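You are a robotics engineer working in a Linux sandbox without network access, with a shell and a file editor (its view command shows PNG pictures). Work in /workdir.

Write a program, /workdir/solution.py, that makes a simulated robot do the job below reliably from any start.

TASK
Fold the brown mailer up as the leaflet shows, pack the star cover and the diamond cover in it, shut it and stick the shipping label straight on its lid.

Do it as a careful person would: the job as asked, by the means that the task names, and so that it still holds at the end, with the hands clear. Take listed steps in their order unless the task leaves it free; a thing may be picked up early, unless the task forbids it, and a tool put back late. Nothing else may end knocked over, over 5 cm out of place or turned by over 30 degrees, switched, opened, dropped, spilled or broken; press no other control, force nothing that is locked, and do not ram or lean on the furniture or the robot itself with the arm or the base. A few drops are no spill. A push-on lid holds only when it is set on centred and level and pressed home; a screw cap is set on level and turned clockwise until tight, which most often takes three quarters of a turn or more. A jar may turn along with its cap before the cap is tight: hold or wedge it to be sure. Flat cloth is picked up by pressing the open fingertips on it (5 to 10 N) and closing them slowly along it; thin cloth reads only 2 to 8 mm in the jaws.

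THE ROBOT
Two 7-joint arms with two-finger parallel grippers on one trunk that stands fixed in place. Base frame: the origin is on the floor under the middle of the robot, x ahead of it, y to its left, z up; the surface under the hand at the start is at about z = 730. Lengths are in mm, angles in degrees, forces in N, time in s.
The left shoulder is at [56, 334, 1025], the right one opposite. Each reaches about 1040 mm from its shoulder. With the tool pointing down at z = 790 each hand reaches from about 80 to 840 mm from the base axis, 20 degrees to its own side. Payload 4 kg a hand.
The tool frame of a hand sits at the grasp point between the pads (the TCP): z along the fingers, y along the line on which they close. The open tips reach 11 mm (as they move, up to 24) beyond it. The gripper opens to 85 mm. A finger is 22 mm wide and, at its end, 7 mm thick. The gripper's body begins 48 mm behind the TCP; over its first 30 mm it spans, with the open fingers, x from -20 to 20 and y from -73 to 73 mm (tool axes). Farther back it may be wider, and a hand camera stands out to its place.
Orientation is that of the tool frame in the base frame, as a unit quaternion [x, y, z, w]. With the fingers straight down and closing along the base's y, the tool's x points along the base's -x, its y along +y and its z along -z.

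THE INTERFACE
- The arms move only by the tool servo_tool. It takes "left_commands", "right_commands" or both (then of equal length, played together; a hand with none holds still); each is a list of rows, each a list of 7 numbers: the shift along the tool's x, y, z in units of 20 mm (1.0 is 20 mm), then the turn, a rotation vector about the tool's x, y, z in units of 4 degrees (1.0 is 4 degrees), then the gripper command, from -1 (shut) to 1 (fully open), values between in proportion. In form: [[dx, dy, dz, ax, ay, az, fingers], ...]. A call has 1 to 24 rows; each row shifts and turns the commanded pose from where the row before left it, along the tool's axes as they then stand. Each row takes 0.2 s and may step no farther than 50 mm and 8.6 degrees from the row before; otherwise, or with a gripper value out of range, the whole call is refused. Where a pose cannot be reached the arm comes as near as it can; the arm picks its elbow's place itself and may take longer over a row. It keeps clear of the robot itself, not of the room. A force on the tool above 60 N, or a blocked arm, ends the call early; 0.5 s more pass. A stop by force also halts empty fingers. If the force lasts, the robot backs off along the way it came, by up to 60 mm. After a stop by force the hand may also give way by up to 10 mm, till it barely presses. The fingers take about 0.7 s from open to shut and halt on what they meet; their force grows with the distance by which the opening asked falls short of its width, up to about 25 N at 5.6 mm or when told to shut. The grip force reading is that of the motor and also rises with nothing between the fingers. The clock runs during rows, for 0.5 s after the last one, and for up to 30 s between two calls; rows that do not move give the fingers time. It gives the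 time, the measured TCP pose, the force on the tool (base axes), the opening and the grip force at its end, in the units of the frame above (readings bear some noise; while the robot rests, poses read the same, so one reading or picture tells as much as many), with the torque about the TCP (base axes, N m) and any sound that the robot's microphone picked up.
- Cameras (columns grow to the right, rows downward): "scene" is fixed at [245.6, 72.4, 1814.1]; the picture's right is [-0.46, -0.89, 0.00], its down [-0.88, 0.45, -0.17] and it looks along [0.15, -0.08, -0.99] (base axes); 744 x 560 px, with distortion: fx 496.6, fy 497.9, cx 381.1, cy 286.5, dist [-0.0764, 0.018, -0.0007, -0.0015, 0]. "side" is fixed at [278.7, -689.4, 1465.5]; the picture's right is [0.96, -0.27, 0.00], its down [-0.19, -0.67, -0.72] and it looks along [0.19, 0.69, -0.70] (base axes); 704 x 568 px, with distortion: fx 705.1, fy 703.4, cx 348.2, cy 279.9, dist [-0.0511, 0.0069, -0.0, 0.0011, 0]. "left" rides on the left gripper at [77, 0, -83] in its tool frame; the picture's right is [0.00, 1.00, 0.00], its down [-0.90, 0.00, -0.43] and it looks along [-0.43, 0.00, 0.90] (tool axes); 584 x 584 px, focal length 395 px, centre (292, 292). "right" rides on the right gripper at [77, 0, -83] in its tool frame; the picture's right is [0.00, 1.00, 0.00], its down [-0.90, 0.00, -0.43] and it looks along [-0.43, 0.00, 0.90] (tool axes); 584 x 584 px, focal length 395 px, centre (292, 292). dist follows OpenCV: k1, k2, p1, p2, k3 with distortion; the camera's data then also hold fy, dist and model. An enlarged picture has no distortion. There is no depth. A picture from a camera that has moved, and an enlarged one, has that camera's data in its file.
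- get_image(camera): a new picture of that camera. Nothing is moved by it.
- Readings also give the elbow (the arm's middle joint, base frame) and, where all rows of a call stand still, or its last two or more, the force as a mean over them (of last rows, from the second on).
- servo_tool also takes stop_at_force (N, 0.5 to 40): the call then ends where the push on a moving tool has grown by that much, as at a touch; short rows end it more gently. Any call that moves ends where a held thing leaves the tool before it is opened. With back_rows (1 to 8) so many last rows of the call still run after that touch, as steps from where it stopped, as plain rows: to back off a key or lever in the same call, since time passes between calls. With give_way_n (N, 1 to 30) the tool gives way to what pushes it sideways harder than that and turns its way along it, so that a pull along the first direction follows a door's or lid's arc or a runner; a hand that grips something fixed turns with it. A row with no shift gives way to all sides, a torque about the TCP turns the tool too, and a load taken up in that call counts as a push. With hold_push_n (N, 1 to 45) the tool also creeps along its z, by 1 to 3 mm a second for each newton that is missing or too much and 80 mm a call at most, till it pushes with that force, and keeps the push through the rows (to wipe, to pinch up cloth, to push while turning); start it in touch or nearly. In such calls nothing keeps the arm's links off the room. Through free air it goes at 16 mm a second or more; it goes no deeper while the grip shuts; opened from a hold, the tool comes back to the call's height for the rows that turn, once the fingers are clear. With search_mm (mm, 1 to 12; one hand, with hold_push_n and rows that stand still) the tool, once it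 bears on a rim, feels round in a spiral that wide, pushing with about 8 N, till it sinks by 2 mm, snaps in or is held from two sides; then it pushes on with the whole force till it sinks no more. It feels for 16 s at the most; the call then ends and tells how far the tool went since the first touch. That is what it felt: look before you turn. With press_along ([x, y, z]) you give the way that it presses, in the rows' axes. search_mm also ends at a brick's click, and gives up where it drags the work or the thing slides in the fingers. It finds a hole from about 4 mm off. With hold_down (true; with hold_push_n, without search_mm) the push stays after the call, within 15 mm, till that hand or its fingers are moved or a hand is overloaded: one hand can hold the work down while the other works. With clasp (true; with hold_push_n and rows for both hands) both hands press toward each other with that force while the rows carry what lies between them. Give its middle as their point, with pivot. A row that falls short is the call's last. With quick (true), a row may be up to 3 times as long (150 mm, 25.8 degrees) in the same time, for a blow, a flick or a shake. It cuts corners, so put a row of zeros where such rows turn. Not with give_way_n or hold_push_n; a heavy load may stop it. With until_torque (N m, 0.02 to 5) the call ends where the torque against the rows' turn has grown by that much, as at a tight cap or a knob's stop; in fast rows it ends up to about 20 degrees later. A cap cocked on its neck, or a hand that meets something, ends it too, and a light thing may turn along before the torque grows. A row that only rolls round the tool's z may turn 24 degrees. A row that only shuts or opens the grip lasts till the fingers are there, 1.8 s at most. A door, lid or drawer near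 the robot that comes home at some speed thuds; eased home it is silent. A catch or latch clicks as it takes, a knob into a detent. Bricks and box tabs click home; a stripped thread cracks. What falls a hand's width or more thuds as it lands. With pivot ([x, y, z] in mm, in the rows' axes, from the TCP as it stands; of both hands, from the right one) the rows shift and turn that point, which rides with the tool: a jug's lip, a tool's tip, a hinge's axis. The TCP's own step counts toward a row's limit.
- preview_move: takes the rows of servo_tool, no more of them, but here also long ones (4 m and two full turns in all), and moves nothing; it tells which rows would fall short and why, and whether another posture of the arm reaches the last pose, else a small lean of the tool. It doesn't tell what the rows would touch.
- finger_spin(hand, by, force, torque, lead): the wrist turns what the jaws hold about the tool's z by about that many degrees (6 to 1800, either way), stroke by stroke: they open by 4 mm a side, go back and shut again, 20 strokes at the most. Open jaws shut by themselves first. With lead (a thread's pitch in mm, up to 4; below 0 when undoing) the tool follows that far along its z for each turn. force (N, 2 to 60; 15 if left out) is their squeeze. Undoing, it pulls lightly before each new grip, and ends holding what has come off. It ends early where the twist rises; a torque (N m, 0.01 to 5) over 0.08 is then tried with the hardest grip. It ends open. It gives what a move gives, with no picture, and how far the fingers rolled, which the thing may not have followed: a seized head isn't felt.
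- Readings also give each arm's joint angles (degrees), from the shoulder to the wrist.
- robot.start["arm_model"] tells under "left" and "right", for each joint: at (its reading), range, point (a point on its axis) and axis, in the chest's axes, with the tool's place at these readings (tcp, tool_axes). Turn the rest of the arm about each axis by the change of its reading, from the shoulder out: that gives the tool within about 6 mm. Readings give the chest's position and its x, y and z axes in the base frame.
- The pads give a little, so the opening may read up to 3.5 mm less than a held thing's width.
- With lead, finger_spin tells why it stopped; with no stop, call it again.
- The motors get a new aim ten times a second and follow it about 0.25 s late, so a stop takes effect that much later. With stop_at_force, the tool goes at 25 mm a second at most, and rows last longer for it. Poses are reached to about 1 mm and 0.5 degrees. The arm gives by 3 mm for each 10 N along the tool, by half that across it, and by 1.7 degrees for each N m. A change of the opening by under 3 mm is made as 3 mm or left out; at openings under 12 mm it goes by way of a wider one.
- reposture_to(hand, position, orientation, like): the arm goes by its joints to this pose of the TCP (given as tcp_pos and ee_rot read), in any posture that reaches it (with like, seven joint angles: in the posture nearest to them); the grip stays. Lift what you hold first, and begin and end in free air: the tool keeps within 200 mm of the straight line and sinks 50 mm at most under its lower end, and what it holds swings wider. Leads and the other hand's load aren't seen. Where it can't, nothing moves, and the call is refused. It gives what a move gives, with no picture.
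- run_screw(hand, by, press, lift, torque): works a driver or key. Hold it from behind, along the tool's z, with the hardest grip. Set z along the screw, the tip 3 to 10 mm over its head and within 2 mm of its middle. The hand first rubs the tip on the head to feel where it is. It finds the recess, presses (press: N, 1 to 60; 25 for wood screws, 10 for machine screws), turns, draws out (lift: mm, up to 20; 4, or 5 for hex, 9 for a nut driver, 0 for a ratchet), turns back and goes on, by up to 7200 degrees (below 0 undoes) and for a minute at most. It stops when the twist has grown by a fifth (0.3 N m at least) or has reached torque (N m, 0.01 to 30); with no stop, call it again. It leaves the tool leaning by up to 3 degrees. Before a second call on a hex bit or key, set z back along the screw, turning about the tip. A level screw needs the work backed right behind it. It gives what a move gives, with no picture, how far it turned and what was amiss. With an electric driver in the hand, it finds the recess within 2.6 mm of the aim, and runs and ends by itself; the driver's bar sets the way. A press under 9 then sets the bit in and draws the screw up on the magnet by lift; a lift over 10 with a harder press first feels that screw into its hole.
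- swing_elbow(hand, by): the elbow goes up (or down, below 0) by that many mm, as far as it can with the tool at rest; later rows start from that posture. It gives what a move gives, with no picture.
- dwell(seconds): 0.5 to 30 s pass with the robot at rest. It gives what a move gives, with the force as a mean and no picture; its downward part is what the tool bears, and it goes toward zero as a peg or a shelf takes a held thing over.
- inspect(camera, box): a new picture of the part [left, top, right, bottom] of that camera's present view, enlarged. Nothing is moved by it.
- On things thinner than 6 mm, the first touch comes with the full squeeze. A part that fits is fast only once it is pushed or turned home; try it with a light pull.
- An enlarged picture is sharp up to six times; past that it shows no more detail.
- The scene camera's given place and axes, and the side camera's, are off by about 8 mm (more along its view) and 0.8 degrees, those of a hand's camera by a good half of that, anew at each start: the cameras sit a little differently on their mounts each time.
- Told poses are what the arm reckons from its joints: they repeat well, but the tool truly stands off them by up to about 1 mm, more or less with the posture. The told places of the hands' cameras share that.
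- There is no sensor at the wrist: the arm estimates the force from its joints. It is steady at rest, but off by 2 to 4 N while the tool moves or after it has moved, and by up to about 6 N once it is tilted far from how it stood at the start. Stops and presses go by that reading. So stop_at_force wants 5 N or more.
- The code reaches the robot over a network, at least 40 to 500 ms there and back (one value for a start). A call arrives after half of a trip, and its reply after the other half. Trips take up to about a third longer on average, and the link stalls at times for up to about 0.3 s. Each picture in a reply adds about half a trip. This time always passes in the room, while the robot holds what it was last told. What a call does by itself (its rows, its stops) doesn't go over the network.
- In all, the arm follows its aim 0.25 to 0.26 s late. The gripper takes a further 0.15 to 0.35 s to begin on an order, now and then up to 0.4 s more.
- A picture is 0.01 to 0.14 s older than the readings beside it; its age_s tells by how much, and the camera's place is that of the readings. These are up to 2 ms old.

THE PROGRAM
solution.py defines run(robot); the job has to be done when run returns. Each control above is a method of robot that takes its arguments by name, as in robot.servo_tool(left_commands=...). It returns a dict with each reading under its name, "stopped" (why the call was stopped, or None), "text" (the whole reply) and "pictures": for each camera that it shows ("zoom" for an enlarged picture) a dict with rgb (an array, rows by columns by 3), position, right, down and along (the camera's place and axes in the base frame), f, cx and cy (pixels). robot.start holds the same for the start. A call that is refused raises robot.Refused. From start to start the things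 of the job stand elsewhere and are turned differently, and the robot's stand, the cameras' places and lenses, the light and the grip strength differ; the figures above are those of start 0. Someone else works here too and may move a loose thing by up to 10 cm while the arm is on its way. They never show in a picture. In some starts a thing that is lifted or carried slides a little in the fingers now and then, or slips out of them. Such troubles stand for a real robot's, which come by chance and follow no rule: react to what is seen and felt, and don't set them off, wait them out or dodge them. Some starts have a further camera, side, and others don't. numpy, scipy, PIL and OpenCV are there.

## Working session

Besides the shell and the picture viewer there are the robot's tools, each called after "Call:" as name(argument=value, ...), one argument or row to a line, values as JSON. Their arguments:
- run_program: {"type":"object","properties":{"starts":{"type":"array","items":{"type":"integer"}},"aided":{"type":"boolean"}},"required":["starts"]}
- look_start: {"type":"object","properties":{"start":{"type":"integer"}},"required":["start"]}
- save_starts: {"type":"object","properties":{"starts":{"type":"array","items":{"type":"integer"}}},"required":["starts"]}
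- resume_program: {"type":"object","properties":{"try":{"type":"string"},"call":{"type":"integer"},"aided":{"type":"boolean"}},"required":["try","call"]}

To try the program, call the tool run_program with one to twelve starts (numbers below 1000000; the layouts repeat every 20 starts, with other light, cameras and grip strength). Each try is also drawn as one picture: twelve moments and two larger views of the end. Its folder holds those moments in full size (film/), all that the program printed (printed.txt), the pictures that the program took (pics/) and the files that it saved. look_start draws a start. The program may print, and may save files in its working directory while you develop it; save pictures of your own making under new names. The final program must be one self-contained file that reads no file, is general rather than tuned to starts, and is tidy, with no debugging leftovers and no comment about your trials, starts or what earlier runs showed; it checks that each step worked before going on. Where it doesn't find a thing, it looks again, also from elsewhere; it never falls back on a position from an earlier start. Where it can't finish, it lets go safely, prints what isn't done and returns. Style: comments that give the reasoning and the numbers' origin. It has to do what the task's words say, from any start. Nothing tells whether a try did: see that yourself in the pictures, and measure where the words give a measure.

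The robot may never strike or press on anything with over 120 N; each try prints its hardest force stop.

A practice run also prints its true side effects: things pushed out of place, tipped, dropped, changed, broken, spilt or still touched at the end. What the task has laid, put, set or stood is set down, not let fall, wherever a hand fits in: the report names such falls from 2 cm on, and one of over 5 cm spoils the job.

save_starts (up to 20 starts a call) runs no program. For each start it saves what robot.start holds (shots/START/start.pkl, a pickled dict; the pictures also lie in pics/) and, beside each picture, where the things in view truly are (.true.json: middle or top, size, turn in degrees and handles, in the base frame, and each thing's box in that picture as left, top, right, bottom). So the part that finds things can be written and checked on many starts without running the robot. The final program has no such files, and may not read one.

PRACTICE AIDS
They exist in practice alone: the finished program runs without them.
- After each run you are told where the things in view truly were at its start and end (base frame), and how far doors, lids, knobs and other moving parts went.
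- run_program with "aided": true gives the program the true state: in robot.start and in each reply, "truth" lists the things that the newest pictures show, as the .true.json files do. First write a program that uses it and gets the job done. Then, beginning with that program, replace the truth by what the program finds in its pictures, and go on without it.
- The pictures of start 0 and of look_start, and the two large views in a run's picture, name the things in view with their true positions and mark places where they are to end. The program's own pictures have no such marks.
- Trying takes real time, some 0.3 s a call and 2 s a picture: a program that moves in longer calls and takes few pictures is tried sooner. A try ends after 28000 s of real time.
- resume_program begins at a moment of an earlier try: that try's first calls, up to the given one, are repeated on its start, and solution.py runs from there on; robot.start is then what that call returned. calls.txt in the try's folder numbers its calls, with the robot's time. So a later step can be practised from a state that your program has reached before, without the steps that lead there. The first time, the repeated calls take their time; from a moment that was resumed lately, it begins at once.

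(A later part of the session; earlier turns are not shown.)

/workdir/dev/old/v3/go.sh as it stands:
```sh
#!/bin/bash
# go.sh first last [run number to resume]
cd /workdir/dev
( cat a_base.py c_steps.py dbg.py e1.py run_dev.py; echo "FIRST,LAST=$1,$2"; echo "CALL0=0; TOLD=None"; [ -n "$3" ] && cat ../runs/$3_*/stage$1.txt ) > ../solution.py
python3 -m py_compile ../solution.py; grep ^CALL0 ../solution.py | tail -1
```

```bash
cd /workdir/dev; wc -l *.py; cat go.sh
```

```text
   261 a_base.py
   121 b_bench.py
    81 b_model.py
   323 b_vision.py
   608 c_steps.py
    20 col.py
    66 d_job.py
    94 dbg.py
    80 e1.py
     8 ed.py
    17 ik1.py
     8 ik2.py
   102 lib0.py
   269 mock.py
    11 mont.py
    10 run_dev.py
    12 t.py
    17 v1.py
    15 v2.py
    14 viz.py
    16 x1.py
  2153 total
#!/bin/bash
# go.sh first last [run number to resume] ; go.sh final
cd /workdir/dev; P="a_base.py b_model.py b_vision.py b_bench.py c_steps.py d_job.py"
if [ "$1" = final ]; then cat $P > ../solution.py; else
( cat $P dbg.py $EXTRA; echo "FIRST,LAST=$1,$2"; echo "CALL0=0; STATE=None"; [ -n "$3" ] && cat ../runs/$3*/stage$1.txt; [ -n "$TRIES" ] && echo "ATTEMPTS=$TRIES" ) > ../solution.py; fi
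python3 -m py_compile ../solution.py; grep ^CALL0 ../solution.py | tail -1
```

Call:
resume_program(
  try="048_start12",
  call=100,
  aided=true,
)

```text
start 12: the program ran to its end; ended at 282 s after 46 calls; force stops 0; side effects: none; picture: runs/051_start12/film.png
truly, at the start (base frame, mm): brown mailer middle [395.0, 74.0, 740.0], turned -90.0 degrees; star cover middle [425.0, 364.0, 748.0], turned -90.0 degrees; brown mailer inside top [399.0, 74.0, 742.0], turned -90.0 degrees; diamond cover middle [425.0, 454.0, 748.0], turned -90.0 degrees; shipping label middle [418.0, -261.0, 814.0], turned -90.0 degrees; brown mailer right back ear middle [482.0, -51.0, 740.0], turned to 0.0 degrees (shut 90.0, open 0.0); brown mailer right outer wall middle [394.0, -61.0, 740.0], turned to -0.0 degrees (shut 90.0, open 0.0); brown mailer right wall top middle [394.0, -96.0, 740.0], turned to 0.0 degrees (shut 90.0, open 0.0); brown mailer right inner wall middle [394.0, -130.0, 740.0], turned to 0.0 degrees (shut 90.0, open 0.0); brown mailer right lid wing middle [571.0, -41.0, 740.0], turned to 0.0 degrees (shut 90.0, open 0.0); brown mailer back wall middle [484.0, 74.0, 740.0], turned to -0.0 degrees (shut 90.0, open 0.0); white work board middle [480.0, 74.0, 734.0], turned -90.0 degrees; brown mailer right front ear middle [307.0, -51.0, 740.0], turned to -0.0 degrees (shut 90.0, open 0.0); label feeder middle [455.0, -261.0, 776.0], turned -90.0 degrees; brown mailer lid middle [571.0, 74.0, 740.0], turned to -0.0 degrees (shut 90.0, open 0.0); brown mailer front wall middle [306.0, 74.0, 740.0], turned to 0.0 degrees (shut 90.0, open 0.0)
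truly, at the end (base frame, mm): brown mailer middle [513.0, 89.0, 740.0], turned -91.0 degrees; star cover middle [425.0, 364.0, 748.0], turned -90.0 degrees; brown mailer inside top [517.0, 89.0, 742.0], turned -91.0 degrees; diamond cover middle [425.0, 454.0, 748.0], turned -90.0 degrees; shipping label middle [419.0, -261.0, 814.0], turned -90.0 degrees; label feeder middle [456.0, -261.0, 776.0], turned -90.0 degrees; brown mailer right lid wing middle [598.0, -28.0, 853.0], turned to 0.0 degrees (shut 90.0, open 0.0); brown mailer left lid wing middle [607.0, 202.0, 849.0], turned to -15.5 degrees (shut 90.0, open 0.0); brown mailer right wall top middle [512.0, -11.0, 804.0], turned to 86.1 degrees (shut 90.0, open 0.0); brown mailer left wall top middle [515.0, 189.0, 803.0], turned to 93.9 degrees (shut 90.0, open 0.0); brown mailer right outer wall middle [511.0, -15.0, 772.0], turned to 89.6 degrees (shut 90.0, open 0.0); brown mailer left outer wall middle [515.0, 192.0, 772.0], turned to 89.6 degrees (shut 90.0, open 0.0); brown mailer right inner wall middle [512.0, -8.0, 773.0], turned to 93.2 degrees (shut 90.0, open 0.0); brown mailer right back ear middle [544.0, -12.0, 771.0], turned to 89.5 degrees (shut 90.0, open 0.0); brown mailer right front ear middle [479.0, -11.0, 771.0], turned to 89.5 degrees (shut 90.0, open 0.0); brown mailer left front ear middle [482.0, 189.0, 771.0], turned to 89.5 degrees (shut 90.0, open 0.0)
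truly, parts that move: brown mailer right back ear turns from 90 (shut) to 0 (open) degrees: 0 at the start, -50.2 to 158 on the way, 89.5 at the end; brown mailer right outer wall turns from 90 (shut) to 0 (open) degrees: -0 at the start, -0 to 90.4 on the way, 89.6 at the end; brown mailer right wall top turns from 90 (shut) to 0 (open) degrees: 0 at the start, 0 to 87.5 on the way, 86.1 at the end; brown mailer right inner wall turns from 90 (shut) to 0 (open) degrees: 0 at the start, 0 to 110.7 on the way, 93.2 at the end; brown mailer right lid wing turns from 90 (shut) to 0 (open) degrees: 0 at the start, 0 to 0 on the way, 0 at the end; brown mailer back wall turns from 90 (shut) to 0 (open) degrees: -0 at the start, -0 to 152.6 on the way, 87.9 at the end; brown mailer right front ear turns from 90 (shut) to 0 (open) degrees: -0 at the start, -9.6 to 161.9 on the way, 89.5 at the end; brown mailer lid turns from 90 (shut) to 0 (open) degrees: -0 at the start, -54.8 to 0.5 on the way, -28.6 at the end
The mailer is folded, packed, shut and labelled.
```

```bash
cd /workdir; grep -E 'SEE|===|PRINT|!|stopped|---|heard' runs/051_start12/log.txt | cut -c1-220 | tail -40; cd dev; cat a_base.py b_model.py
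```

```text
=== fold the right side 
   SEE 105 ag 0.79 err [0.8 0.6] -0.7 lw=0/-16
  ! 116 heard: click, click
   SEE 124 ag 0.85 err [0.3 0.9] -0.6 fw=88 bw=87 lw=0/-16 row=90/90 rwt=90/87 riw=90/92
--- step 5 ends at call 124, real 518s q -63,70,-67,88,5,66,100 -51,74,-78,103,19,42,76
=== fold the left side 
   SEE 128 ag 0.84 err [0.3 0.9] -0.7
  ! 138 heard: click, click
   SEE 146 ag 0.86 err [0.5 0.4] -0.4 fw=89 bw=87 lw=0/-16 low=90/90 lwt=90/94 liw=90
--- step 6 ends at call 146, real 609s q -65,76,-75,88,14,67,93 -51,72,-74,103,12,40,83
PRINT The mailer is folded, packed, shut and labelled.
import re
from collections import namedtuple
from contextlib import contextmanager, suppress
from functools import partial

import cv2
import numpy as np
from scipy.spatial.transform import Rotation

HANDS = ("left", "right")
SIDE = {"left": -1, "right": 1}          # sign of u on each hand's own side
OTHER = {"left": "right", "right": "left"}
UP = np.array([0.0, 0.0, 1.0])


class Trouble(Exception):
    """A step did not work; the message says what was seen or felt."""


# ---------------------------------------------------------------- geometry

def sin(degrees):
    return np.sin(np.radians(degrees))


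def cos(degrees):
    return np.cos(np.radians(degrees))


def wrap(degrees):
    return (degrees + 180.0) % 360.0 - 180.0


def unit(vector):
    vector = np.asarray(vector, float)
    return vector / np.linalg.norm(vector)


def turn(axis, degrees):
    return Rotation.from_rotvec(unit(axis) * np.radians(degrees)).as_matrix()


def turn_vector(matrix):
    return np.degrees(Rotation.from_matrix(matrix).as_rotvec())


def from_turn_vector(vector):
    return Rotation.from_rotvec(np.radians(vector)).as_matrix()


class Place:
    """Level axes on the board: u to the right, v away from the robot, w up."""

    def __init__(self, origin, yaw):
        self.origin = np.array(origin, float)
        self.yaw = wrap(yaw)
        self.axes = turn(UP, yaw)

    def point(self, u, v, w):
        return self.origin + self.axes @ [u, v, w]

    def way(self, u, v, w):
        return self.axes @ unit([u, v, w])

    def put(self, solid):
        return self.origin + solid @ self.axes.T

    def local(self, point):
        return (np.asarray(point) - self.origin) @ self.axes

    def shifted(self, u, v, w=0.0):
        return Place(self.point(u, v, w), self.yaw)

    def gap(self, other):
        """How far apart two places put a point 100 mm from their middle, at most."""
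        return np.linalg.norm(self.origin - other.origin) + 100 * abs(np.radians(wrap(self.yaw - other.yaw)))

    def tool(self, fingers, camera):
        """Tool axes with the fingers along one direction, the camera toward another."""
        z = self.way(*fingers)
        y = unit(np.cross(z, self.way(*camera)))
        return np.column_stack([np.cross(y, z), y, z])


# ---------------------------------------------------------------- the hands

FAST, SLOW, CREEP = 40.0, 12.0, 4.0      # mm a row: free air, near things, in touch
OPEN, SHUT = 85.0, 0.0
FINGER_HALF_WIDTH, FINGER_THICKNESS = 11.0, 7.0
DOWN = np.diag([-1.0, 1.0, -1.0])        # fingers down, camera toward the robot

SHOULDER = {hand: np.array([56.0, -side * 334.0, 1025.0]) for hand, side in SIDE.items()}
WRIST = 309.0                            # behind the TCP, by the arm model

Pose = namedtuple("Pose", "tcp axes grip step")


def tip_reach(grip):
    """How far the tips stand beyond the TCP: they swing on 57.5 mm links,
    from 11 mm when open to 24 mm when shut."""
    return np.sqrt(57.5 ** 2 - (grip / 2 - 5.5) ** 2) - 33.0


def tips_at(point, axes, grip, step=FAST, across=(0.0, 0.0)):
    """The pose that puts the spot `across` (tool x, y) of the tips' plane on a point."""
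    return Pose(point - axes @ [*across, tip_reach(grip)], axes, grip, step)


def moved(pose, shift, step=None, grip=None):
    return Pose(pose.tcp + shift, pose.axes, pose.grip if grip is None else grip,
                step or pose.step)


def turned(pose, pivot, axis, degrees):
    matrix = turn(axis, degrees)
    return pose._replace(tcp=pivot + matrix @ (pose.tcp - pivot), axes=matrix @ pose.axes)


def round_shoulder(hand, pose):
    """Fully bent, the elbow leaves the wrist 245 mm from the shoulder; paths have to go round that."""
    arm = pose.tcp - WRIST * pose.axes[:, 2] - SHOULDER[hand]
    return moved(pose, unit(arm) * max(0.0, 252.0 - np.linalg.norm(arm)))


def lean_and_roll(hand, axes):
    """Split tool axes into a lean from the vertical and a roll.

    The wrist's stop lies where the camera points about 37 degrees outward of
    the robot, so the roll is counted from there and no path turns through it.
    """
    normal = np.cross(-UP, axes[:, 2])
    angle = np.degrees(np.arctan2(np.linalg.norm(normal), -axes[2, 2]))
    lean = normal * angle / max(np.linalg.norm(normal), 1e-9)
    level = from_turn_vector(lean).T @ axes @ DOWN
    inward = -SIDE[hand] * np.degrees(np.arctan2(level[1, 0], level[0, 0]))
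    return np.array([lean[0], lean[1], (inward + 37.0) % 360.0 - 37.0])


def tool_axes(hand, angles):
    return from_turn_vector([*angles[:2], 0.0]) @ turn(UP, -SIDE[hand] * angles[2]) @ DOWN


def on_the_way(hand, begin, end, part):
    """The pose at that part of the way from one pose to another."""
    angles = (1 - part) * lean_and_roll(hand, begin.axes) + part * lean_and_roll(hand, end.axes)
    return round_shoulder(hand, end._replace(tcp=(1 - part) * begin.tcp + part * end.tcp,
                                             axes=tool_axes(hand, angles)))


def rows_needed(hand, begin, end):
    """Enough rows that none is longer than the goal's step or turns by more than 7 degrees."""
    track = [on_the_way(hand, begin, end, part).tcp for part in np.linspace(0, 1, 11)]
    length = 10 * np.linalg.norm(np.diff(track, axis=0), axis=1).max()
    swing = np.linalg.norm(lean_and_roll(hand, end.axes) - lean_and_roll(hand, begin.axes))
    return int(np.ceil(max(length / end.step, swing / 7.0, 1.0) - 1e-6))


def tool_pose(reading, hand):
    return (np.array(reading[hand + "_tcp_pos"], float),
            Rotation.from_quat(reading[hand + "_ee_rot"]).as_matrix())


class Hands:
    """Plays paths of poses on both arms and keeps track of what they were told."""

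    def __init__(self, robot):
        self.robot = robot
        self.reading = robot.start
        self.heard = ""
        self.told = {}
        for hand in HANDS:
            width = self.width(hand)
            self.told[hand] = Pose(*self.measured(hand), min(width, OPEN) * (width > 12), FAST)

    def call(self, control, **arguments):
        reply = getattr(self.robot, control)(**arguments)
        if "left_tcp_pos" in reply:
            self.reading = reply
        self.heard += reply["text"]
        return reply

    def measured(self, hand):
        return tool_pose(self.reading, hand)

    def width(self, hand):
        return self.reading[hand + "_gripper_width"]

    def force(self, hand):
        return np.array(self.reading[hand + "_contact_force"], float)

    def restart(self, hand, grip=None):
        """Count further rows from the measured pose."""
        told = self.told[hand]
        self.told[hand] = Pose(*self.measured(hand), told.grip if grip is None else grip, told.step)

    def _divide(self, paths):
        """Cut the paths into (legs done, row); both hands reach their n-th poses together."""
        rows, last = [], self.told
        for leg in range(max(map(len, paths.values()))):
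            goal = {hand: path[min(leg, len(path) - 1)] for hand, path in paths.items()}
            count = max(rows_needed(hand, last[hand], goal[hand]) for hand in paths)
            rows += [(leg + part, {hand: on_the_way(hand, last[hand], goal[hand], part) for hand in paths})
                     for part in np.arange(1, count + 1) / count]
            last = goal
        return rows

    def _play(self, rows):
        """Send up to 24 rows; gives the robot's words if it stopped or fell short."""
        commands = {}
        for hand in rows[0]:
            poses = [self.told[hand]] + [row[hand] for row in rows]
            commands[hand + "_commands"] = [
                [*map(float, (new.tcp - old.tcp) @ old.axes / 20.0),
                 *map(float, turn_vector(old.axes.T @ new.axes) / 4.0),
                 float(2.0 * new.grip / OPEN - 1.0)] for old, new in zip(poses, poses[1:])]
        reply = self.call("servo_tool", **commands)
        self.told.update(rows[-1])
        return reply["stopped"] or "".join(re.findall(r".*out of reach.*", reply["text"]))

    def move(self, **paths):
        """Play a list of poses for one hand or both."""
        rows, hitches = self._divide(paths), 0
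        while rows:
            batch, rows = rows[:24], rows[24:]
            hitch = self._play([row for _, row in batch])
            if not hitch:
                continue
            # After a stop the robot counts its rows from where both hands stand,
            # so a hand that was pressing has to be sent to its pose again.
            number = re.search(r"row (\d+)", hitch)
            done, row = batch[min(int(number[1]), len(batch)) - 1 if number else -1]
            paths = {hand: paths.get(hand, [self.told[hand]]) for hand in HANDS}
            for hand in HANDS:
                self.restart(hand, row.get(hand, self.told[hand]).grip)
            hitches += 1
            # Card that springs off a finger reads like a lost load; any other stop is real.
            short = "out of reach" in hitch
            if hitches > 10 or not (short or "left the tool" in hitch):
                raise Trouble(hitch)
            if short and any(np.linalg.norm(row[hand].tcp - self.told[hand].tcp) > 20 for hand in row):
                raise Trouble(hitch)
            # An arm that came within 20 mm of a pose out of its reach goes on to the next.
            leg = int(done if short else np.ceil(done - 1))
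            if leg == max(map(len, paths.values())):
                return
            paths = {hand: path[min(leg, len(path) - 1):] for hand, path in paths.items()}
            rows = self._divide(paths)

    def grip(self, hand, opening):
        """Open or shut the fingers where they are and give the width that they reach."""
        self.move(**{hand: [self.told[hand]._replace(grip=opening)] * 2})
        return self.width(hand)

    def reposture(self, hand, pose, like):
        """Go to a pose by the joints, in the posture nearest to the angles `like`."""
        self.call("reposture_to", hand=hand, position=pose.tcp.tolist(), like=list(like),
                  orientation=Rotation.from_matrix(pose.axes).as_quat().tolist())
        self.restart(hand)

    def wait(self, seconds):
        self.call("dwell", seconds=seconds)


# ---------------------------------------------------------------- the things
# Sizes are in mm and were measured in enlarged pictures. A "solid" is a convex
# body, given by its corners.

BOARD_TOP = 738.7                        # the table at about 730, and the 9 mm work board
BOARD_U, BOARD_V = 450.0, 225.0          # half sizes, as for all that follows
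COVER_U, COVER_V, COVER_HEIGHT = 27.0, 80.0, 19.0
LABEL_U, LABEL_V = 50.0, 46.0
FEEDER_HEIGHT = 75.0

CARD = 3.0                               # thickness of the mailer's corrugated card
HALF_U, HALF_V = 103.3, 57.4             # its floor, crease to crease; v points to the lid
WALL, LID = 63.0, 111.5
FRONT, BACK = -1, 1
END_NAME = {FRONT: "front", BACK: "back"}

Panel = namedtuple("Panel", "parent hinge axis solid")


def slab(outline, low, high):
    return np.array([(u, v, w) for w in (low, high) for u, v in outline], float)


def symmetric(half):
    return half + [(-u, v) for u, v in half]


def cuboid(half_u, half_v, low, high):
    return slab(symmetric([(half_u, -half_v), (half_u, half_v)]), low, high)


def cut_panels():
    """The flat blank. Each panel folds up about its hinge and comes after its parent."""
    panels = {}

    def add(name, parent, hinge, axis, outline):
        panels[name] = Panel(parent, np.array([*hinge, CARD / 2]), (*axis, 0), slab(outline, 0, CARD))

    add("floor", None, (0, 0), (1, 0), symmetric([(HALF_U, -HALF_V), (HALF_U, HALF_V)]))
    for end, name in END_NAME.items():
        add(name + " wall", "floor", (0, end * HALF_V), (end, 0),
            symmetric([(100, end * HALF_V), (100, end * (HALF_V + WALL))]))
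    add("lid", "back wall", (0, 120.4), (1, 0), symmetric([(92, 120.4), (92, 231.9)]))
    add("flap", "lid", (0, 231.9), (1, 0),
        symmetric([(87.5, 231.9), (87.5, 267.6), (86, 274.5), (81.6, 281.2), (73.4, 286.4), (66.5, 287.8)]))
    ear = [(100, 60.4), (148, 60.4), (152.3, 64.8), (152.3, 102.2), (128, 116.1), (100, 117.9)]
    wing = [(92, 122.4), (101, 123.6), (109, 127.3), (119.5, 134.8), (132.3, 149.1),
            (145.8, 169.6), (145.8, 205.4), (92, 225.3)]
    for hand, side in SIDE.items():
        for end, name in END_NAME.items():
            add(f"{hand} {name} ear", name + " wall", (side * 100, 0), (0, -side),
                [(side * u, end * v) for u, v in ear])
        add(hand + " wing", "lid", (side * 92, 0), (0, -side), [(side * u, v) for u, v in wing])
        parent = "floor"
        for name, near, far in (("outer wall", (HALF_U, 58.5), (166.3, 58.5)),
                                ("wall top", (166.3, 54.5), (173.1, 54.3)),
                                ("inner wall", (173.1, 54.3), (233.3, 51.5))):
            add(f"{hand} {name}", parent, (side * near[0], 0), (0, -side),
                [(side * u, end * v) for u, v in (near, far) for end in END_NAME])
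            parent = f"{hand} {name}"
    return panels


PANELS = cut_panels()
BOARD = cuboid(BOARD_U, BOARD_V, -9, 0)
LABEL = cuboid(LABEL_U, LABEL_V, -0.3, 0)


def mailer_solids(place, folds):
    """All panels in the base frame; `folds` gives each crease's angle, 0 being flat."""
    frames, solids = {None: (place.axes, place.origin)}, []
    for name, panel in PANELS.items():
        axes, origin = frames[panel.parent]
        if folds[name]:
            fold = turn(panel.axis, folds[name])
            axes, origin = axes @ fold, origin + axes @ (panel.hinge - fold @ panel.hinge)
        frames[name] = axes, origin
        solids.append(origin + panel.solid @ axes.T)
    return solids
```

```bash
cd /workdir/dev; cat b_vision.py b_bench.py
```

```text
# ---------------------------------------------------------------- seeing
# Things are told apart by log colour ratios, taken against the white board,
# which shade and colour cast leave alone. In redness, log(R/G), the card has
# +0.16, the table and sunlit board up to +0.05 and the covers' blue under -0.2.
# In yellowness, log(G/B), the table has +0.2. A "field" is a picture that is
# positive on a thing, negative beside it and NaN where that cannot be told.

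CARD_REDNESS, BLUE_REDNESS, TABLE_YELLOWNESS = 0.09, -0.08, 0.11
DARK = np.log(0.5)                       # grippers and feeder, against the board's brightness
CELL = 4.0                               # mm a cell in the plan views that are searched

# How far the cameras' given places (mm) and axes (degrees) may be off.
MOUNT_SPREAD = {"scene": [8, 8, 12, 0.8, 0.8, 0.8], "left": [4, 4, 6, 0.5, 0.5, 0.5],
                "right": [4, 4, 6, 0.5, 0.5, 0.5]}

# Tolerances (mm) of a fit's rounds, for a first guess that is good to about 15 or 30 mm.
NEAR_FIT = (12, 9, 6, 4, 3, 2, 1.5, 1.5)
WIDE_FIT = (20, 16, *NEAR_FIT)

Fit = namedtuple("Fit", "values doubt agreement")
Sighting = namedtuple("Sighting", "place folds agreement")


def sample(image, pixels):
    """Values of a picture at an (n, m, 2) array of pixels, NaN outside it."""
    return cv2.remap(image, pixels.astype(np.float32), None, cv2.INTER_LINEAR,
                     borderMode=cv2.BORDER_CONSTANT, borderValue=(np.nan,) * 4)


def robot_balls(reading):
    """Balls (centre, radius) that enclose both arms and their fingers."""
    for hand in HANDS:
        tcp, axes = tool_pose(reading, hand)
        grip = min(reading[hand + "_gripper_width"], OPEN)
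        elbow, wrist = reading[hand + "_elbow"], tcp - WRIST * axes[:, 2]
        limbs = [(SHOULDER[hand], elbow, 65), (elbow, wrist, 60), (wrist, tcp - 160 * axes[:, 2], 55)]
        limbs += [(tcp + axes @ [0, side * (grip / 2 + 5), tip_reach(grip) - 6],
                   tcp + axes @ [0, side * (grip / 2 + 14), -25], 16) for side in (-1, 1)]
        for begin, end, radius in limbs:
            for centre in np.linspace(begin, end, 10):
                yield centre, radius


class View:
    """One picture with its camera. `mount` is the shared correction of that camera's pose."""

    def __init__(self, camera, reply, reading, mount):
        picture = reply["pictures"].get("zoom") or reply["pictures"][camera]
        self.camera, self.mount = camera, mount
        self.carrier = tool_pose(reading, camera)[1] if camera in HANDS else np.eye(3)
        self.position = np.array(picture["position"], float)
        self.axes = np.column_stack([picture[name] for name in ("right", "down", "along")])
        self.focal = np.array([picture["f"], picture.get("fy", picture["f"])])
        self.centre = np.array([picture["cx"], picture["cy"]]) - 0.5
        rgb = np.ascontiguousarray(picture["rgb"])
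        if picture.get("dist") is not None:
            matrix = np.column_stack([np.diag([*self.focal, 0])[:, :2], [*self.centre, 1]])
            rgb = cv2.undistort(rgb, matrix, np.array(picture["dist"], float))
        # The offset of 8 keeps the grain in dark parts from looking like colour.
        red, green, blue = np.log(cv2.GaussianBlur(rgb.astype(np.float32), (0, 0), 1.0) + 8).transpose(2, 0, 1)
        self.colours = np.dstack([red - green, green - blue, green])
        self.ignored = np.zeros(red.shape, np.uint8)
        for centre, radius in robot_balls(reading):
            pixel, depth = self.project(centre)
            if depth > 1.5 * radius:
                cv2.circle(self.ignored, tuple(map(int, pixel)), int(self.focal[0] * radius / depth), 1, -1)

    def project(self, points, nudge=0.0):
        """Pixels and depths of points in the base frame."""
        shift, swing = (self.mount + nudge).reshape(2, 3) @ self.carrier.T
        seen = (points - self.position - shift) @ (from_turn_vector(swing) @ self.axes)
        return self.centre + self.focal * seen[..., :2] / np.maximum(seen[..., 2:], 10.0), seen[..., 2]

    def plan(self, image, grid):
        """The picture as seen from above, on a grid of points."""
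        pixels, depth = self.project(grid)
        return sample(image, np.where(depth[..., None] > 10, pixels, -9))

    def ignore_before(self, left, right):
        """Leave out what is seen on the robot's side of a line."""
        rows, columns = np.indices(self.ignored.shape) - self.centre[::-1, None, None]
        normal = np.cross(right - self.position, left - self.position) @ self.axes
        self.ignored |= columns * normal[0] + rows * normal[1] + self.focal[0] * normal[2] < 0

    def _field(self, values, unknown):
        unknown = cv2.dilate(self.ignored | unknown, np.ones((5, 5), np.uint8))
        return np.where(unknown > 0, np.nan, values).astype(np.float32)

    def card(self):
        redness, _, brightness = self.colours.transpose(2, 0, 1)
        return self._field(redness - CARD_REDNESS,
                           (redness < BLUE_REDNESS) | (brightness < DARK) & (redness < CARD_REDNESS / 2))

    def board(self):
        redness, yellowness, brightness = self.colours.transpose(2, 0, 1)
        return self._field(TABLE_YELLOWNESS - yellowness, (abs(redness) > CARD_REDNESS) | (brightness < DARK))

    def blue(self):
        return self._field(BLUE_REDNESS - self.colours[..., 0], self.colours[..., 2] < 2 * DARK)

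    def bright(self):
        return self._field(self.colours[..., 2] - DARK / 2, False)


def plan_grid(middle, half_x, half_y, cell=CELL):
    """Level points round a middle; rows run along y and columns along x."""
    x, y = np.meshgrid(np.arange(-half_x, half_x + 1, cell), np.arange(-half_y, half_y + 1, cell))
    return middle + np.dstack([x, y, 0 * x])


def silhouette(view, solids):
    """The solids' mask in a view, and for each solid the corners on its outline."""
    mask, outlines = np.zeros(view.ignored.shape, np.uint8), []
    for solid in solids:
        pixels = view.project(solid)[0].astype(np.float32)
        outlines.append(cv2.convexHull(pixels, returnPoints=False)[:, 0])
        cv2.fillConvexPoly(mask, np.int32(np.round(16 * pixels[outlines[-1]])), 1, shift=4)
    return mask.astype(np.float32), outlines


def search(view, field, shape, grid, yaws, rim=0):
    """The place on a grid where a shape covers most of a field, and that share of the shape.

    `rim` cells round the shape count the other way, so that it has to end where the field does.
    """
    evidence = np.nan_to_num(np.sign(view.plan(field, grid)))
    middle = grid.mean(axis=(0, 1))
    extent = np.linalg.norm(np.vstack(shape(Place(middle, 0))) - middle, axis=1).max()
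    half = int(1.3 * extent / CELL) + rim
    evidence = np.pad(evidence, half)
    patch = plan_grid(middle, half * CELL, half * CELL)
    found = []
    for yaw in yaws:
        inside = np.nan_to_num(view.plan(silhouette(view, shape(Place(middle, yaw)))[0], patch))
        template = 2 * inside - cv2.dilate(inside, np.ones((2 * rim + 1,) * 2, np.uint8))
        _, score, _, (column, row) = cv2.minMaxLoc(cv2.matchTemplate(evidence, template, cv2.TM_CCORR))
        found.append((Place(grid[row, column], yaw), score / max(inside.sum(), 1.0)))
    return max(found, key=lambda pair: pair[1])


def outline_points(view, solids, spacing=5.0):
    """Points along the solids' common outline, as weights of the corners, with outward normals."""
    mask, outlines = silhouette(view, solids)
    corners = np.vstack(solids)
    pixels, depth = view.project(corners)
    blends, normals, first = [np.zeros((0, len(corners)))], [np.zeros((0, 2))], 0
    for solid, outline in zip(solids, outlines):
        for a, b in zip(first + outline, first + np.roll(outline, -1)):
            run = pixels[b] - pixels[a]
            count = int(np.hypot(*run) * min(depth[a], depth[b]) / view.focal[0] / spacing)
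            if count > 0 and min(depth[a], depth[b]) > 25:
                blend = np.zeros((count, len(corners)))
                blend[:, b] = (np.arange(count) + 0.5) / count
                blend[:, a] = 1 - blend[:, b]
                blends.append(blend)
                normals.append(np.tile(unit([run[1], -run[0]]), (count, 1)))
        first += len(solid)
    blend, normal = np.vstack(blends), np.vstack(normals)
    if not len(blend):
        return blend, normal
    beyond = view.project(blend @ corners)[0][:, None] + normal[:, None] * np.array([[2.0], [5.0]])
    free = (sample(mask, beyond) < 0.5).all(axis=1)
    return blend[free], normal[free]


def edge_offsets(field, pixels, normal, reach):
    """Pixels from each point along its normal to the nearest edge of a field.

    NaN means that the point is hidden, infinity that there is no edge within reach.
    """
    steps = np.arange(-reach, reach + 1.0)
    profile = sample(field, pixels[:, None] + normal[:, None] * steps[:, None])
    inner, outer = profile[:, :-1], profile[:, 1:]
    edges = np.where((inner > 0) & (outer <= 0), steps[:-1] + inner / np.maximum(inner - outer, 1e-6), np.inf)
    nearest = edges[np.arange(len(edges)), abs(edges).argmin(axis=1)]
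    return np.where(np.isnan(profile[:, reach - 2:reach + 3]).any(axis=1), np.nan, nearest)


def fit_outline(shape, start, spread, fields, calibrate=False, widths=NEAR_FIT):
    """Fit the values of shape(values) so that its outline lies on the edges of (view, field) pairs.

    Robust least squares whose tolerance narrows through `widths` (mm); `spread`
    says how far each value may be from its start. With `calibrate`, the
    cameras' mounts are fitted too. `agreement` is the share of the visible
    outline that ends within 2.5 mm of an edge.
    """
    count = len(start)
    mounts = {view.camera: view.mount for view, _ in fields if calibrate}
    column = {camera: count + 6 * index for index, camera in enumerate(mounts)}
    values = np.concatenate([start, *mounts.values()]).astype(float)
    expected = np.concatenate([start, np.zeros(6 * len(mounts))])
    firmness = np.concatenate([spread, *(MOUNT_SPREAD[camera] for camera in mounts)]) ** -2.0
    for width in widths:
        solids = shape(values[:count])
        corners = np.vstack(solids)
        nudged = [np.vstack(shape(values[:count] + 0.1 * step)) for step in np.eye(count)]
        matrix, pull, misses = np.diag(firmness), firmness * (expected - values), [[np.inf]]
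        for view, field in fields:
            blend, normal = outline_points(view, solids)
            if not len(blend):
                continue
            pixels, depth = view.project(blend @ corners)
            scale = depth / view.focal[0]
            miss = scale * edge_offsets(field, pixels, normal, int(3 * width / np.median(scale)) + 2)
            misses.append(miss[~np.isnan(miss)])
            shifted = {index: view.project(blend @ other)[0] for index, other in enumerate(nudged)}
            if calibrate:
                for index, step in enumerate(np.eye(6)):
                    shifted[column[view.camera] + index] = view.project(blend @ corners, 0.1 * step)[0]
            slopes = np.zeros((len(miss), len(values)))
            for index, other in shifted.items():
                slopes[:, index] = scale * ((other - pixels) * normal).sum(axis=1) / 0.1
            slopes, miss = slopes[np.isfinite(miss)], miss[np.isfinite(miss)]
            weighted = slopes.T / (width * (1 + (miss / width) ** 2)) ** 2
            matrix, pull = matrix + weighted @ slopes, pull + weighted @ miss
        values += np.linalg.solve(matrix, pull)
        for camera, mount in mounts.items():
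            mount[:] = values[column[camera]:][:6]
    doubt = np.sqrt(np.diag(np.linalg.inv(matrix)))
    return Fit(values[:count], doubt[:count], np.mean(abs(np.concatenate(misses)) < 2.5))


def fit_flat(solid, guess, fields, **options):
    """Fit x, y and yaw of a rigid thing; None unless its outline is clearly seen."""
    def place(values):
        return Place([*values[:2], guess.origin[2]], values[2])

    fit = fit_outline(lambda values: [place(values).put(solid)], [*guess.origin[:2], guess.yaw],
                      [20, 20, 10], fields, **options)
    return place(fit.values) if fit.agreement > 0.4 and max(fit.doubt) < 1.5 else None


def fit_mailer(place, folds, fields, **options):
    """Fit the mailer's place and its creases, except those known to be flat (0) or locked (90)."""
    loose = [name for name, angle in folds.items() if angle not in (0, 90)]

    def state(values):
        return Place([*values[:2], BOARD_TOP], values[2]), {**folds, **dict(zip(loose, values[3:]))}

    start = [*place.origin[:2], place.yaw] + [folds[name] for name in loose]
    fit = fit_outline(lambda values: mailer_solids(*state(values)), start,
                      [20, 20, 10] + [4] * len(loose), fields, **options)
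    return Sighting(*state(fit.values), fit.agreement if max(fit.doubt[:3]) < 1.5 else 0.0)


def scan_crease(place, folds, name, fields):
    """The angle of one crease at which the mailer covers the card in the pictures best."""
    evidence = [np.nan_to_num(np.sign(field)) * (view.project(place.origin)[1] / view.focal[0]) ** 2
                for view, field in fields]

    def score(angle):
        solids = mailer_solids(place, {**folds, name: angle})
        area = sum((silhouette(view, solids)[0] * signs).sum() for (view, _), signs in zip(fields, evidence))
        # A panel seen against other card adds no area; then the expected angle wins.
        return area - 6.0 * abs(angle - folds[name])

    lowest = -45 if name == "lid" else 5
    return max([folds[name], *range(lowest, 100, 10)], key=score)


def find_covers(view, grid):
    """The covers in a view: each is a tan paper band with a blue pattern at both ends."""
    blue = grid[view.plan(view.blue(), grid) > 0]
    count, patches = cv2.connectedComponents(np.uint8(view.plan(view.card(), grid) > 0))
    cell_area = np.sum((grid[0, 1] - grid[0, 0]) ** 2)
    for patch in range(1, count):
        band = grid[patches == patch]
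        # The band is 36 by 54 mm, and more where its side shows.
        if not 1300 < len(band) * cell_area < 3500:
            continue
        places = [Place(band.mean(axis=0), yaw) for yaw in range(0, 180, 3)]
        cloth = max((blue[(abs(place.local(blue)) < [COVER_U + 5, COVER_V + 8, 1]).all(axis=1)]
                     for place in places), key=len)
        middle, size, yaw = cv2.minAreaRect(np.float32(np.vstack([cloth, band])[:, :2]))
        if len(cloth) * cell_area > 1500 and max(size) > 2 * COVER_V - 15:
            yaw += 90 * (size[0] > size[1])
            yield Place([*middle, BOARD_TOP], yaw % 180 - 180)


class Eyes:
    """Takes pictures and keeps what is known of each camera: its mount and its white."""

    def __init__(self, hands):
        self.hands = hands
        self.mounts = {camera: np.zeros(6) for camera in MOUNT_SPREAD}
        self.whites = {}
        self.overview = None
        # Until the board is found, it is taken to fill most of the hands' common reach.
        self.ground = plan_grid([520, 0, BOARD_TOP], 220, 400)
        self.brink = None

    def _view(self, camera, reply):
        view = View(camera, reply, self.hands.reading, self.mounts[camera])
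        if camera not in self.whites:
            # The board is brighter than what lies on it, and less coloured than the table.
            seen = view.plan(np.where(view.ignored[..., None] > 0, np.nan, view.colours), self.ground)
            seen = seen[~np.isnan(seen[..., 0])]
            if len(seen) < 500:
                seen = view.colours.reshape(-1, 3)
            seen = seen[np.argsort(seen[:, 2])[len(seen) // 2:]]
            self.whites[camera] = np.median(seen[seen[:, 1] <= np.median(seen[:, 1])], axis=0)
        view.colours -= self.whites[camera]
        if self.brink:
            # The floor that shows past the table's edge has the colour of card.
            view.ignore_before(*self.brink)
        return view

    def look(self, camera):
        view = self._view(camera, self.hands.call("get_image", camera=camera))
        if camera == "scene":
            self.overview = view
        return view

    def zoom(self, points, margin):
        """The scene camera's enlarged picture of some points and a margin (mm) round them."""
        pixels, depth = self.overview.project(np.asarray(points))
        margin *= self.overview.focal[0] / depth.mean()
        size = np.array(self.overview.ignored.shape[::-1])
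        low = np.clip(pixels.min(axis=0) - margin, 0, size - 40)
        high = np.clip(pixels.max(axis=0) + margin, low + 40, size)
        return self._view("scene", self.hands.call("inspect", camera="scene", box=[*map(int, low), *map(int, high)]))


# ---------------------------------------------------------------- keeping track

EASY_POSTURE = (-41, 37, -77, 83, 36, 88, 145)      # elbow up and out, the hand pointing down


def leaning(box, hand, lean, camera=(0, -1, 0)):
    """Tool axes with the wrist leaning out to the hand's own side."""
    return box.tool((-SIDE[hand] * sin(lean), 0, -cos(lean)), camera)


def rest_pose(hand):
    """High before its own shoulder, where an arm leaves the scene camera a free view."""
    return Pose(np.array([480.0, -SIDE[hand] * 320.0, 1030.0]), DOWN, OPEN, FAST)


class Bench:
    """The hands, the cameras, and what is known of the board and the mailer on it."""

    def __init__(self, robot):
        self.hands = Hands(robot)
        self.eyes = Eyes(self.hands)
        self.board = self.box = None
        self.folds = dict.fromkeys(PANELS, 0)
        self.covers_packed = 0

    def lookout(self, hand, farther=0.0):
        """Beside the mailer and clear of it, with the hand's camera on it."""
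        square = Place(self.box.origin, self.board.yaw)
        return tips_at(square.point(SIDE[hand] * (230 + farther / 4), 0, 150 + farther),
                       leaning(square, hand, 58 - farther / 5, UP), self.hands.told[hand].grip)

    def survey(self):
        """Find the board and the blank, and learn the cameras' mounts from the blank's outline."""
        for hand in HANDS:
            self.hands.reposture(hand, rest_pose(hand), EASY_POSTURE)
        scene = self.eyes.look("scene")
        self.board = search(scene, scene.board(), lambda place: [place.put(BOARD)],
                            plan_grid([540, 0, BOARD_TOP], 420, 700), range(-120, -59, 3), rim=5)[0]
        self.eyes.ground = plan_grid(self.board.origin, BOARD_V, BOARD_U)
        self.box = self._search(scene)
        square = Place(self.box.origin, self.board.yaw)
        views = [scene]
        # Three different rolls of each hand tell its camera's offset from the blank's.
        for (u, v, w), lean, camera in (((150, -40, 170), 0, (0, -1, 0)), ((150, 60, 170), 0, (0, 1, 0)),
                                        ((170, 0, 130), 45, UP)):
            self.hands.move(**{hand: [tips_at(square.point(SIDE[hand] * u, v, w),
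                                              leaning(square, hand, lean, camera), SHUT)] for hand in HANDS})
            views += [self.eyes.look(hand) for hand in HANDS]
        self.hands.move(**{hand: [self.lookout(hand)] for hand in HANDS})
        views += self._views()
        blank = fit_mailer(self.box, self.folds, [(view, view.card()) for view in views],
                           calibrate=True, widths=WIDE_FIT)
        board = fit_flat(BOARD, self.board, [(view, view.board()) for view in views])
        if blank.agreement < 0.8 or board is None:
            for mount in self.eyes.mounts.values():
                mount[:] = 0
            raise Trouble("the pictures do not agree on where the blank and the board lie")
        self.board, self.box = board, blank.place
        self.eyes.brink = [board.point(u, -BOARD_V, 0) for u in (-BOARD_U, BOARD_U)]

    def _views(self):
        outline = np.vstack(mailer_solids(self.box, self.folds))
        return [self.eyes.zoom(outline, 50), *map(self.eyes.look, HANDS)]

    def _search(self, scene):
        # Once a wall is up, the mailer has been squared to the board and is not far from that.
        yaws = self.box.yaw + np.arange(-45, 46, 5) if any(self.folds.values()) else range(0, 360, 5)
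        return search(scene, scene.card(), lambda place: mailer_solids(place, self.folds),
                      self.eyes.ground, yaws, rim=3)[0]

    def track(self, doubtful=(), widths=NEAR_FIT):
        """Look for the mailer where it should be. Creases in `doubtful` may stand at any angle."""
        fields = [(view, view.card()) for view in self._views()]
        seen = fit_mailer(self.box, self.folds, fields, widths=widths)
        if doubtful:
            for name in doubtful:
                seen.folds[name] = scan_crease(seen.place, seen.folds, name, fields)
            seen = fit_mailer(seen.place, seen.folds, fields)
        if seen.agreement > 0.55:
            self.box, self.folds = seen.place, seen.folds
        return seen.agreement > 0.55

    def stand_back(self, doubtful=(), carrying=None):
        """Take the free hands clear and find the mailer, if need be anywhere on the board."""
        free = [hand for hand in HANDS if hand != carrying]
        for farther in (0, 0, 40, 80):
            self.hands.move(**{hand: [self.lookout(hand, farther)] for hand in free})
            for hand in free:
                self.hands.restart(hand)
                joints = self.hands.reading[hand + "_joint angles"]
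                if joints[1] > 105 or joints[5] < 0:
                    # The elbow has sunk or the wrist has bent through straight: a stop would soon be met.
                    self.hands.move(**{hand: [self.lookout(hand, 140)]})
                    self.hands.reposture(hand, rest_pose(hand), EASY_POSTURE)
                    self.hands.move(**{hand: [self.lookout(hand, 140), self.lookout(hand, farther)]})
            if self.track(doubtful):
                return
            self.box = self._search(self.eyes.look("scene"))
        raise Trouble("the mailer is not to be seen")

    def approach(self, carrying=None, **hovers):
        """Take hands to hover(box) and make sure there that the mailer has not been moved meanwhile."""
        for _ in range(3):
            before = self.box
            self.hands.move(**{hand: [hover(before)] for hand, hover in hovers.items()})
            if self.track() and self.box.gap(before) < 15:
                return self.box
            self.stand_back(carrying=carrying)
        raise Trouble("the mailer is not where it was seen")

    def on_board(self, x, u=-14.0, farthest=300.0):
        """The free place for the mailer that is nearest to a distance x from the robot.

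        It lies from 90 mm to `farthest` behind the board's near edge. Sideways
        the flat blank has 14 mm of play between covers and feeder; unless told
        otherwise it goes left, which keeps the right hand off the feeder.
        """
        edge = self.board.shifted(np.clip(u, -14, 14), -BOARD_V)
        return edge.shifted(0, np.clip(x - edge.origin[0], 90, farthest))
```

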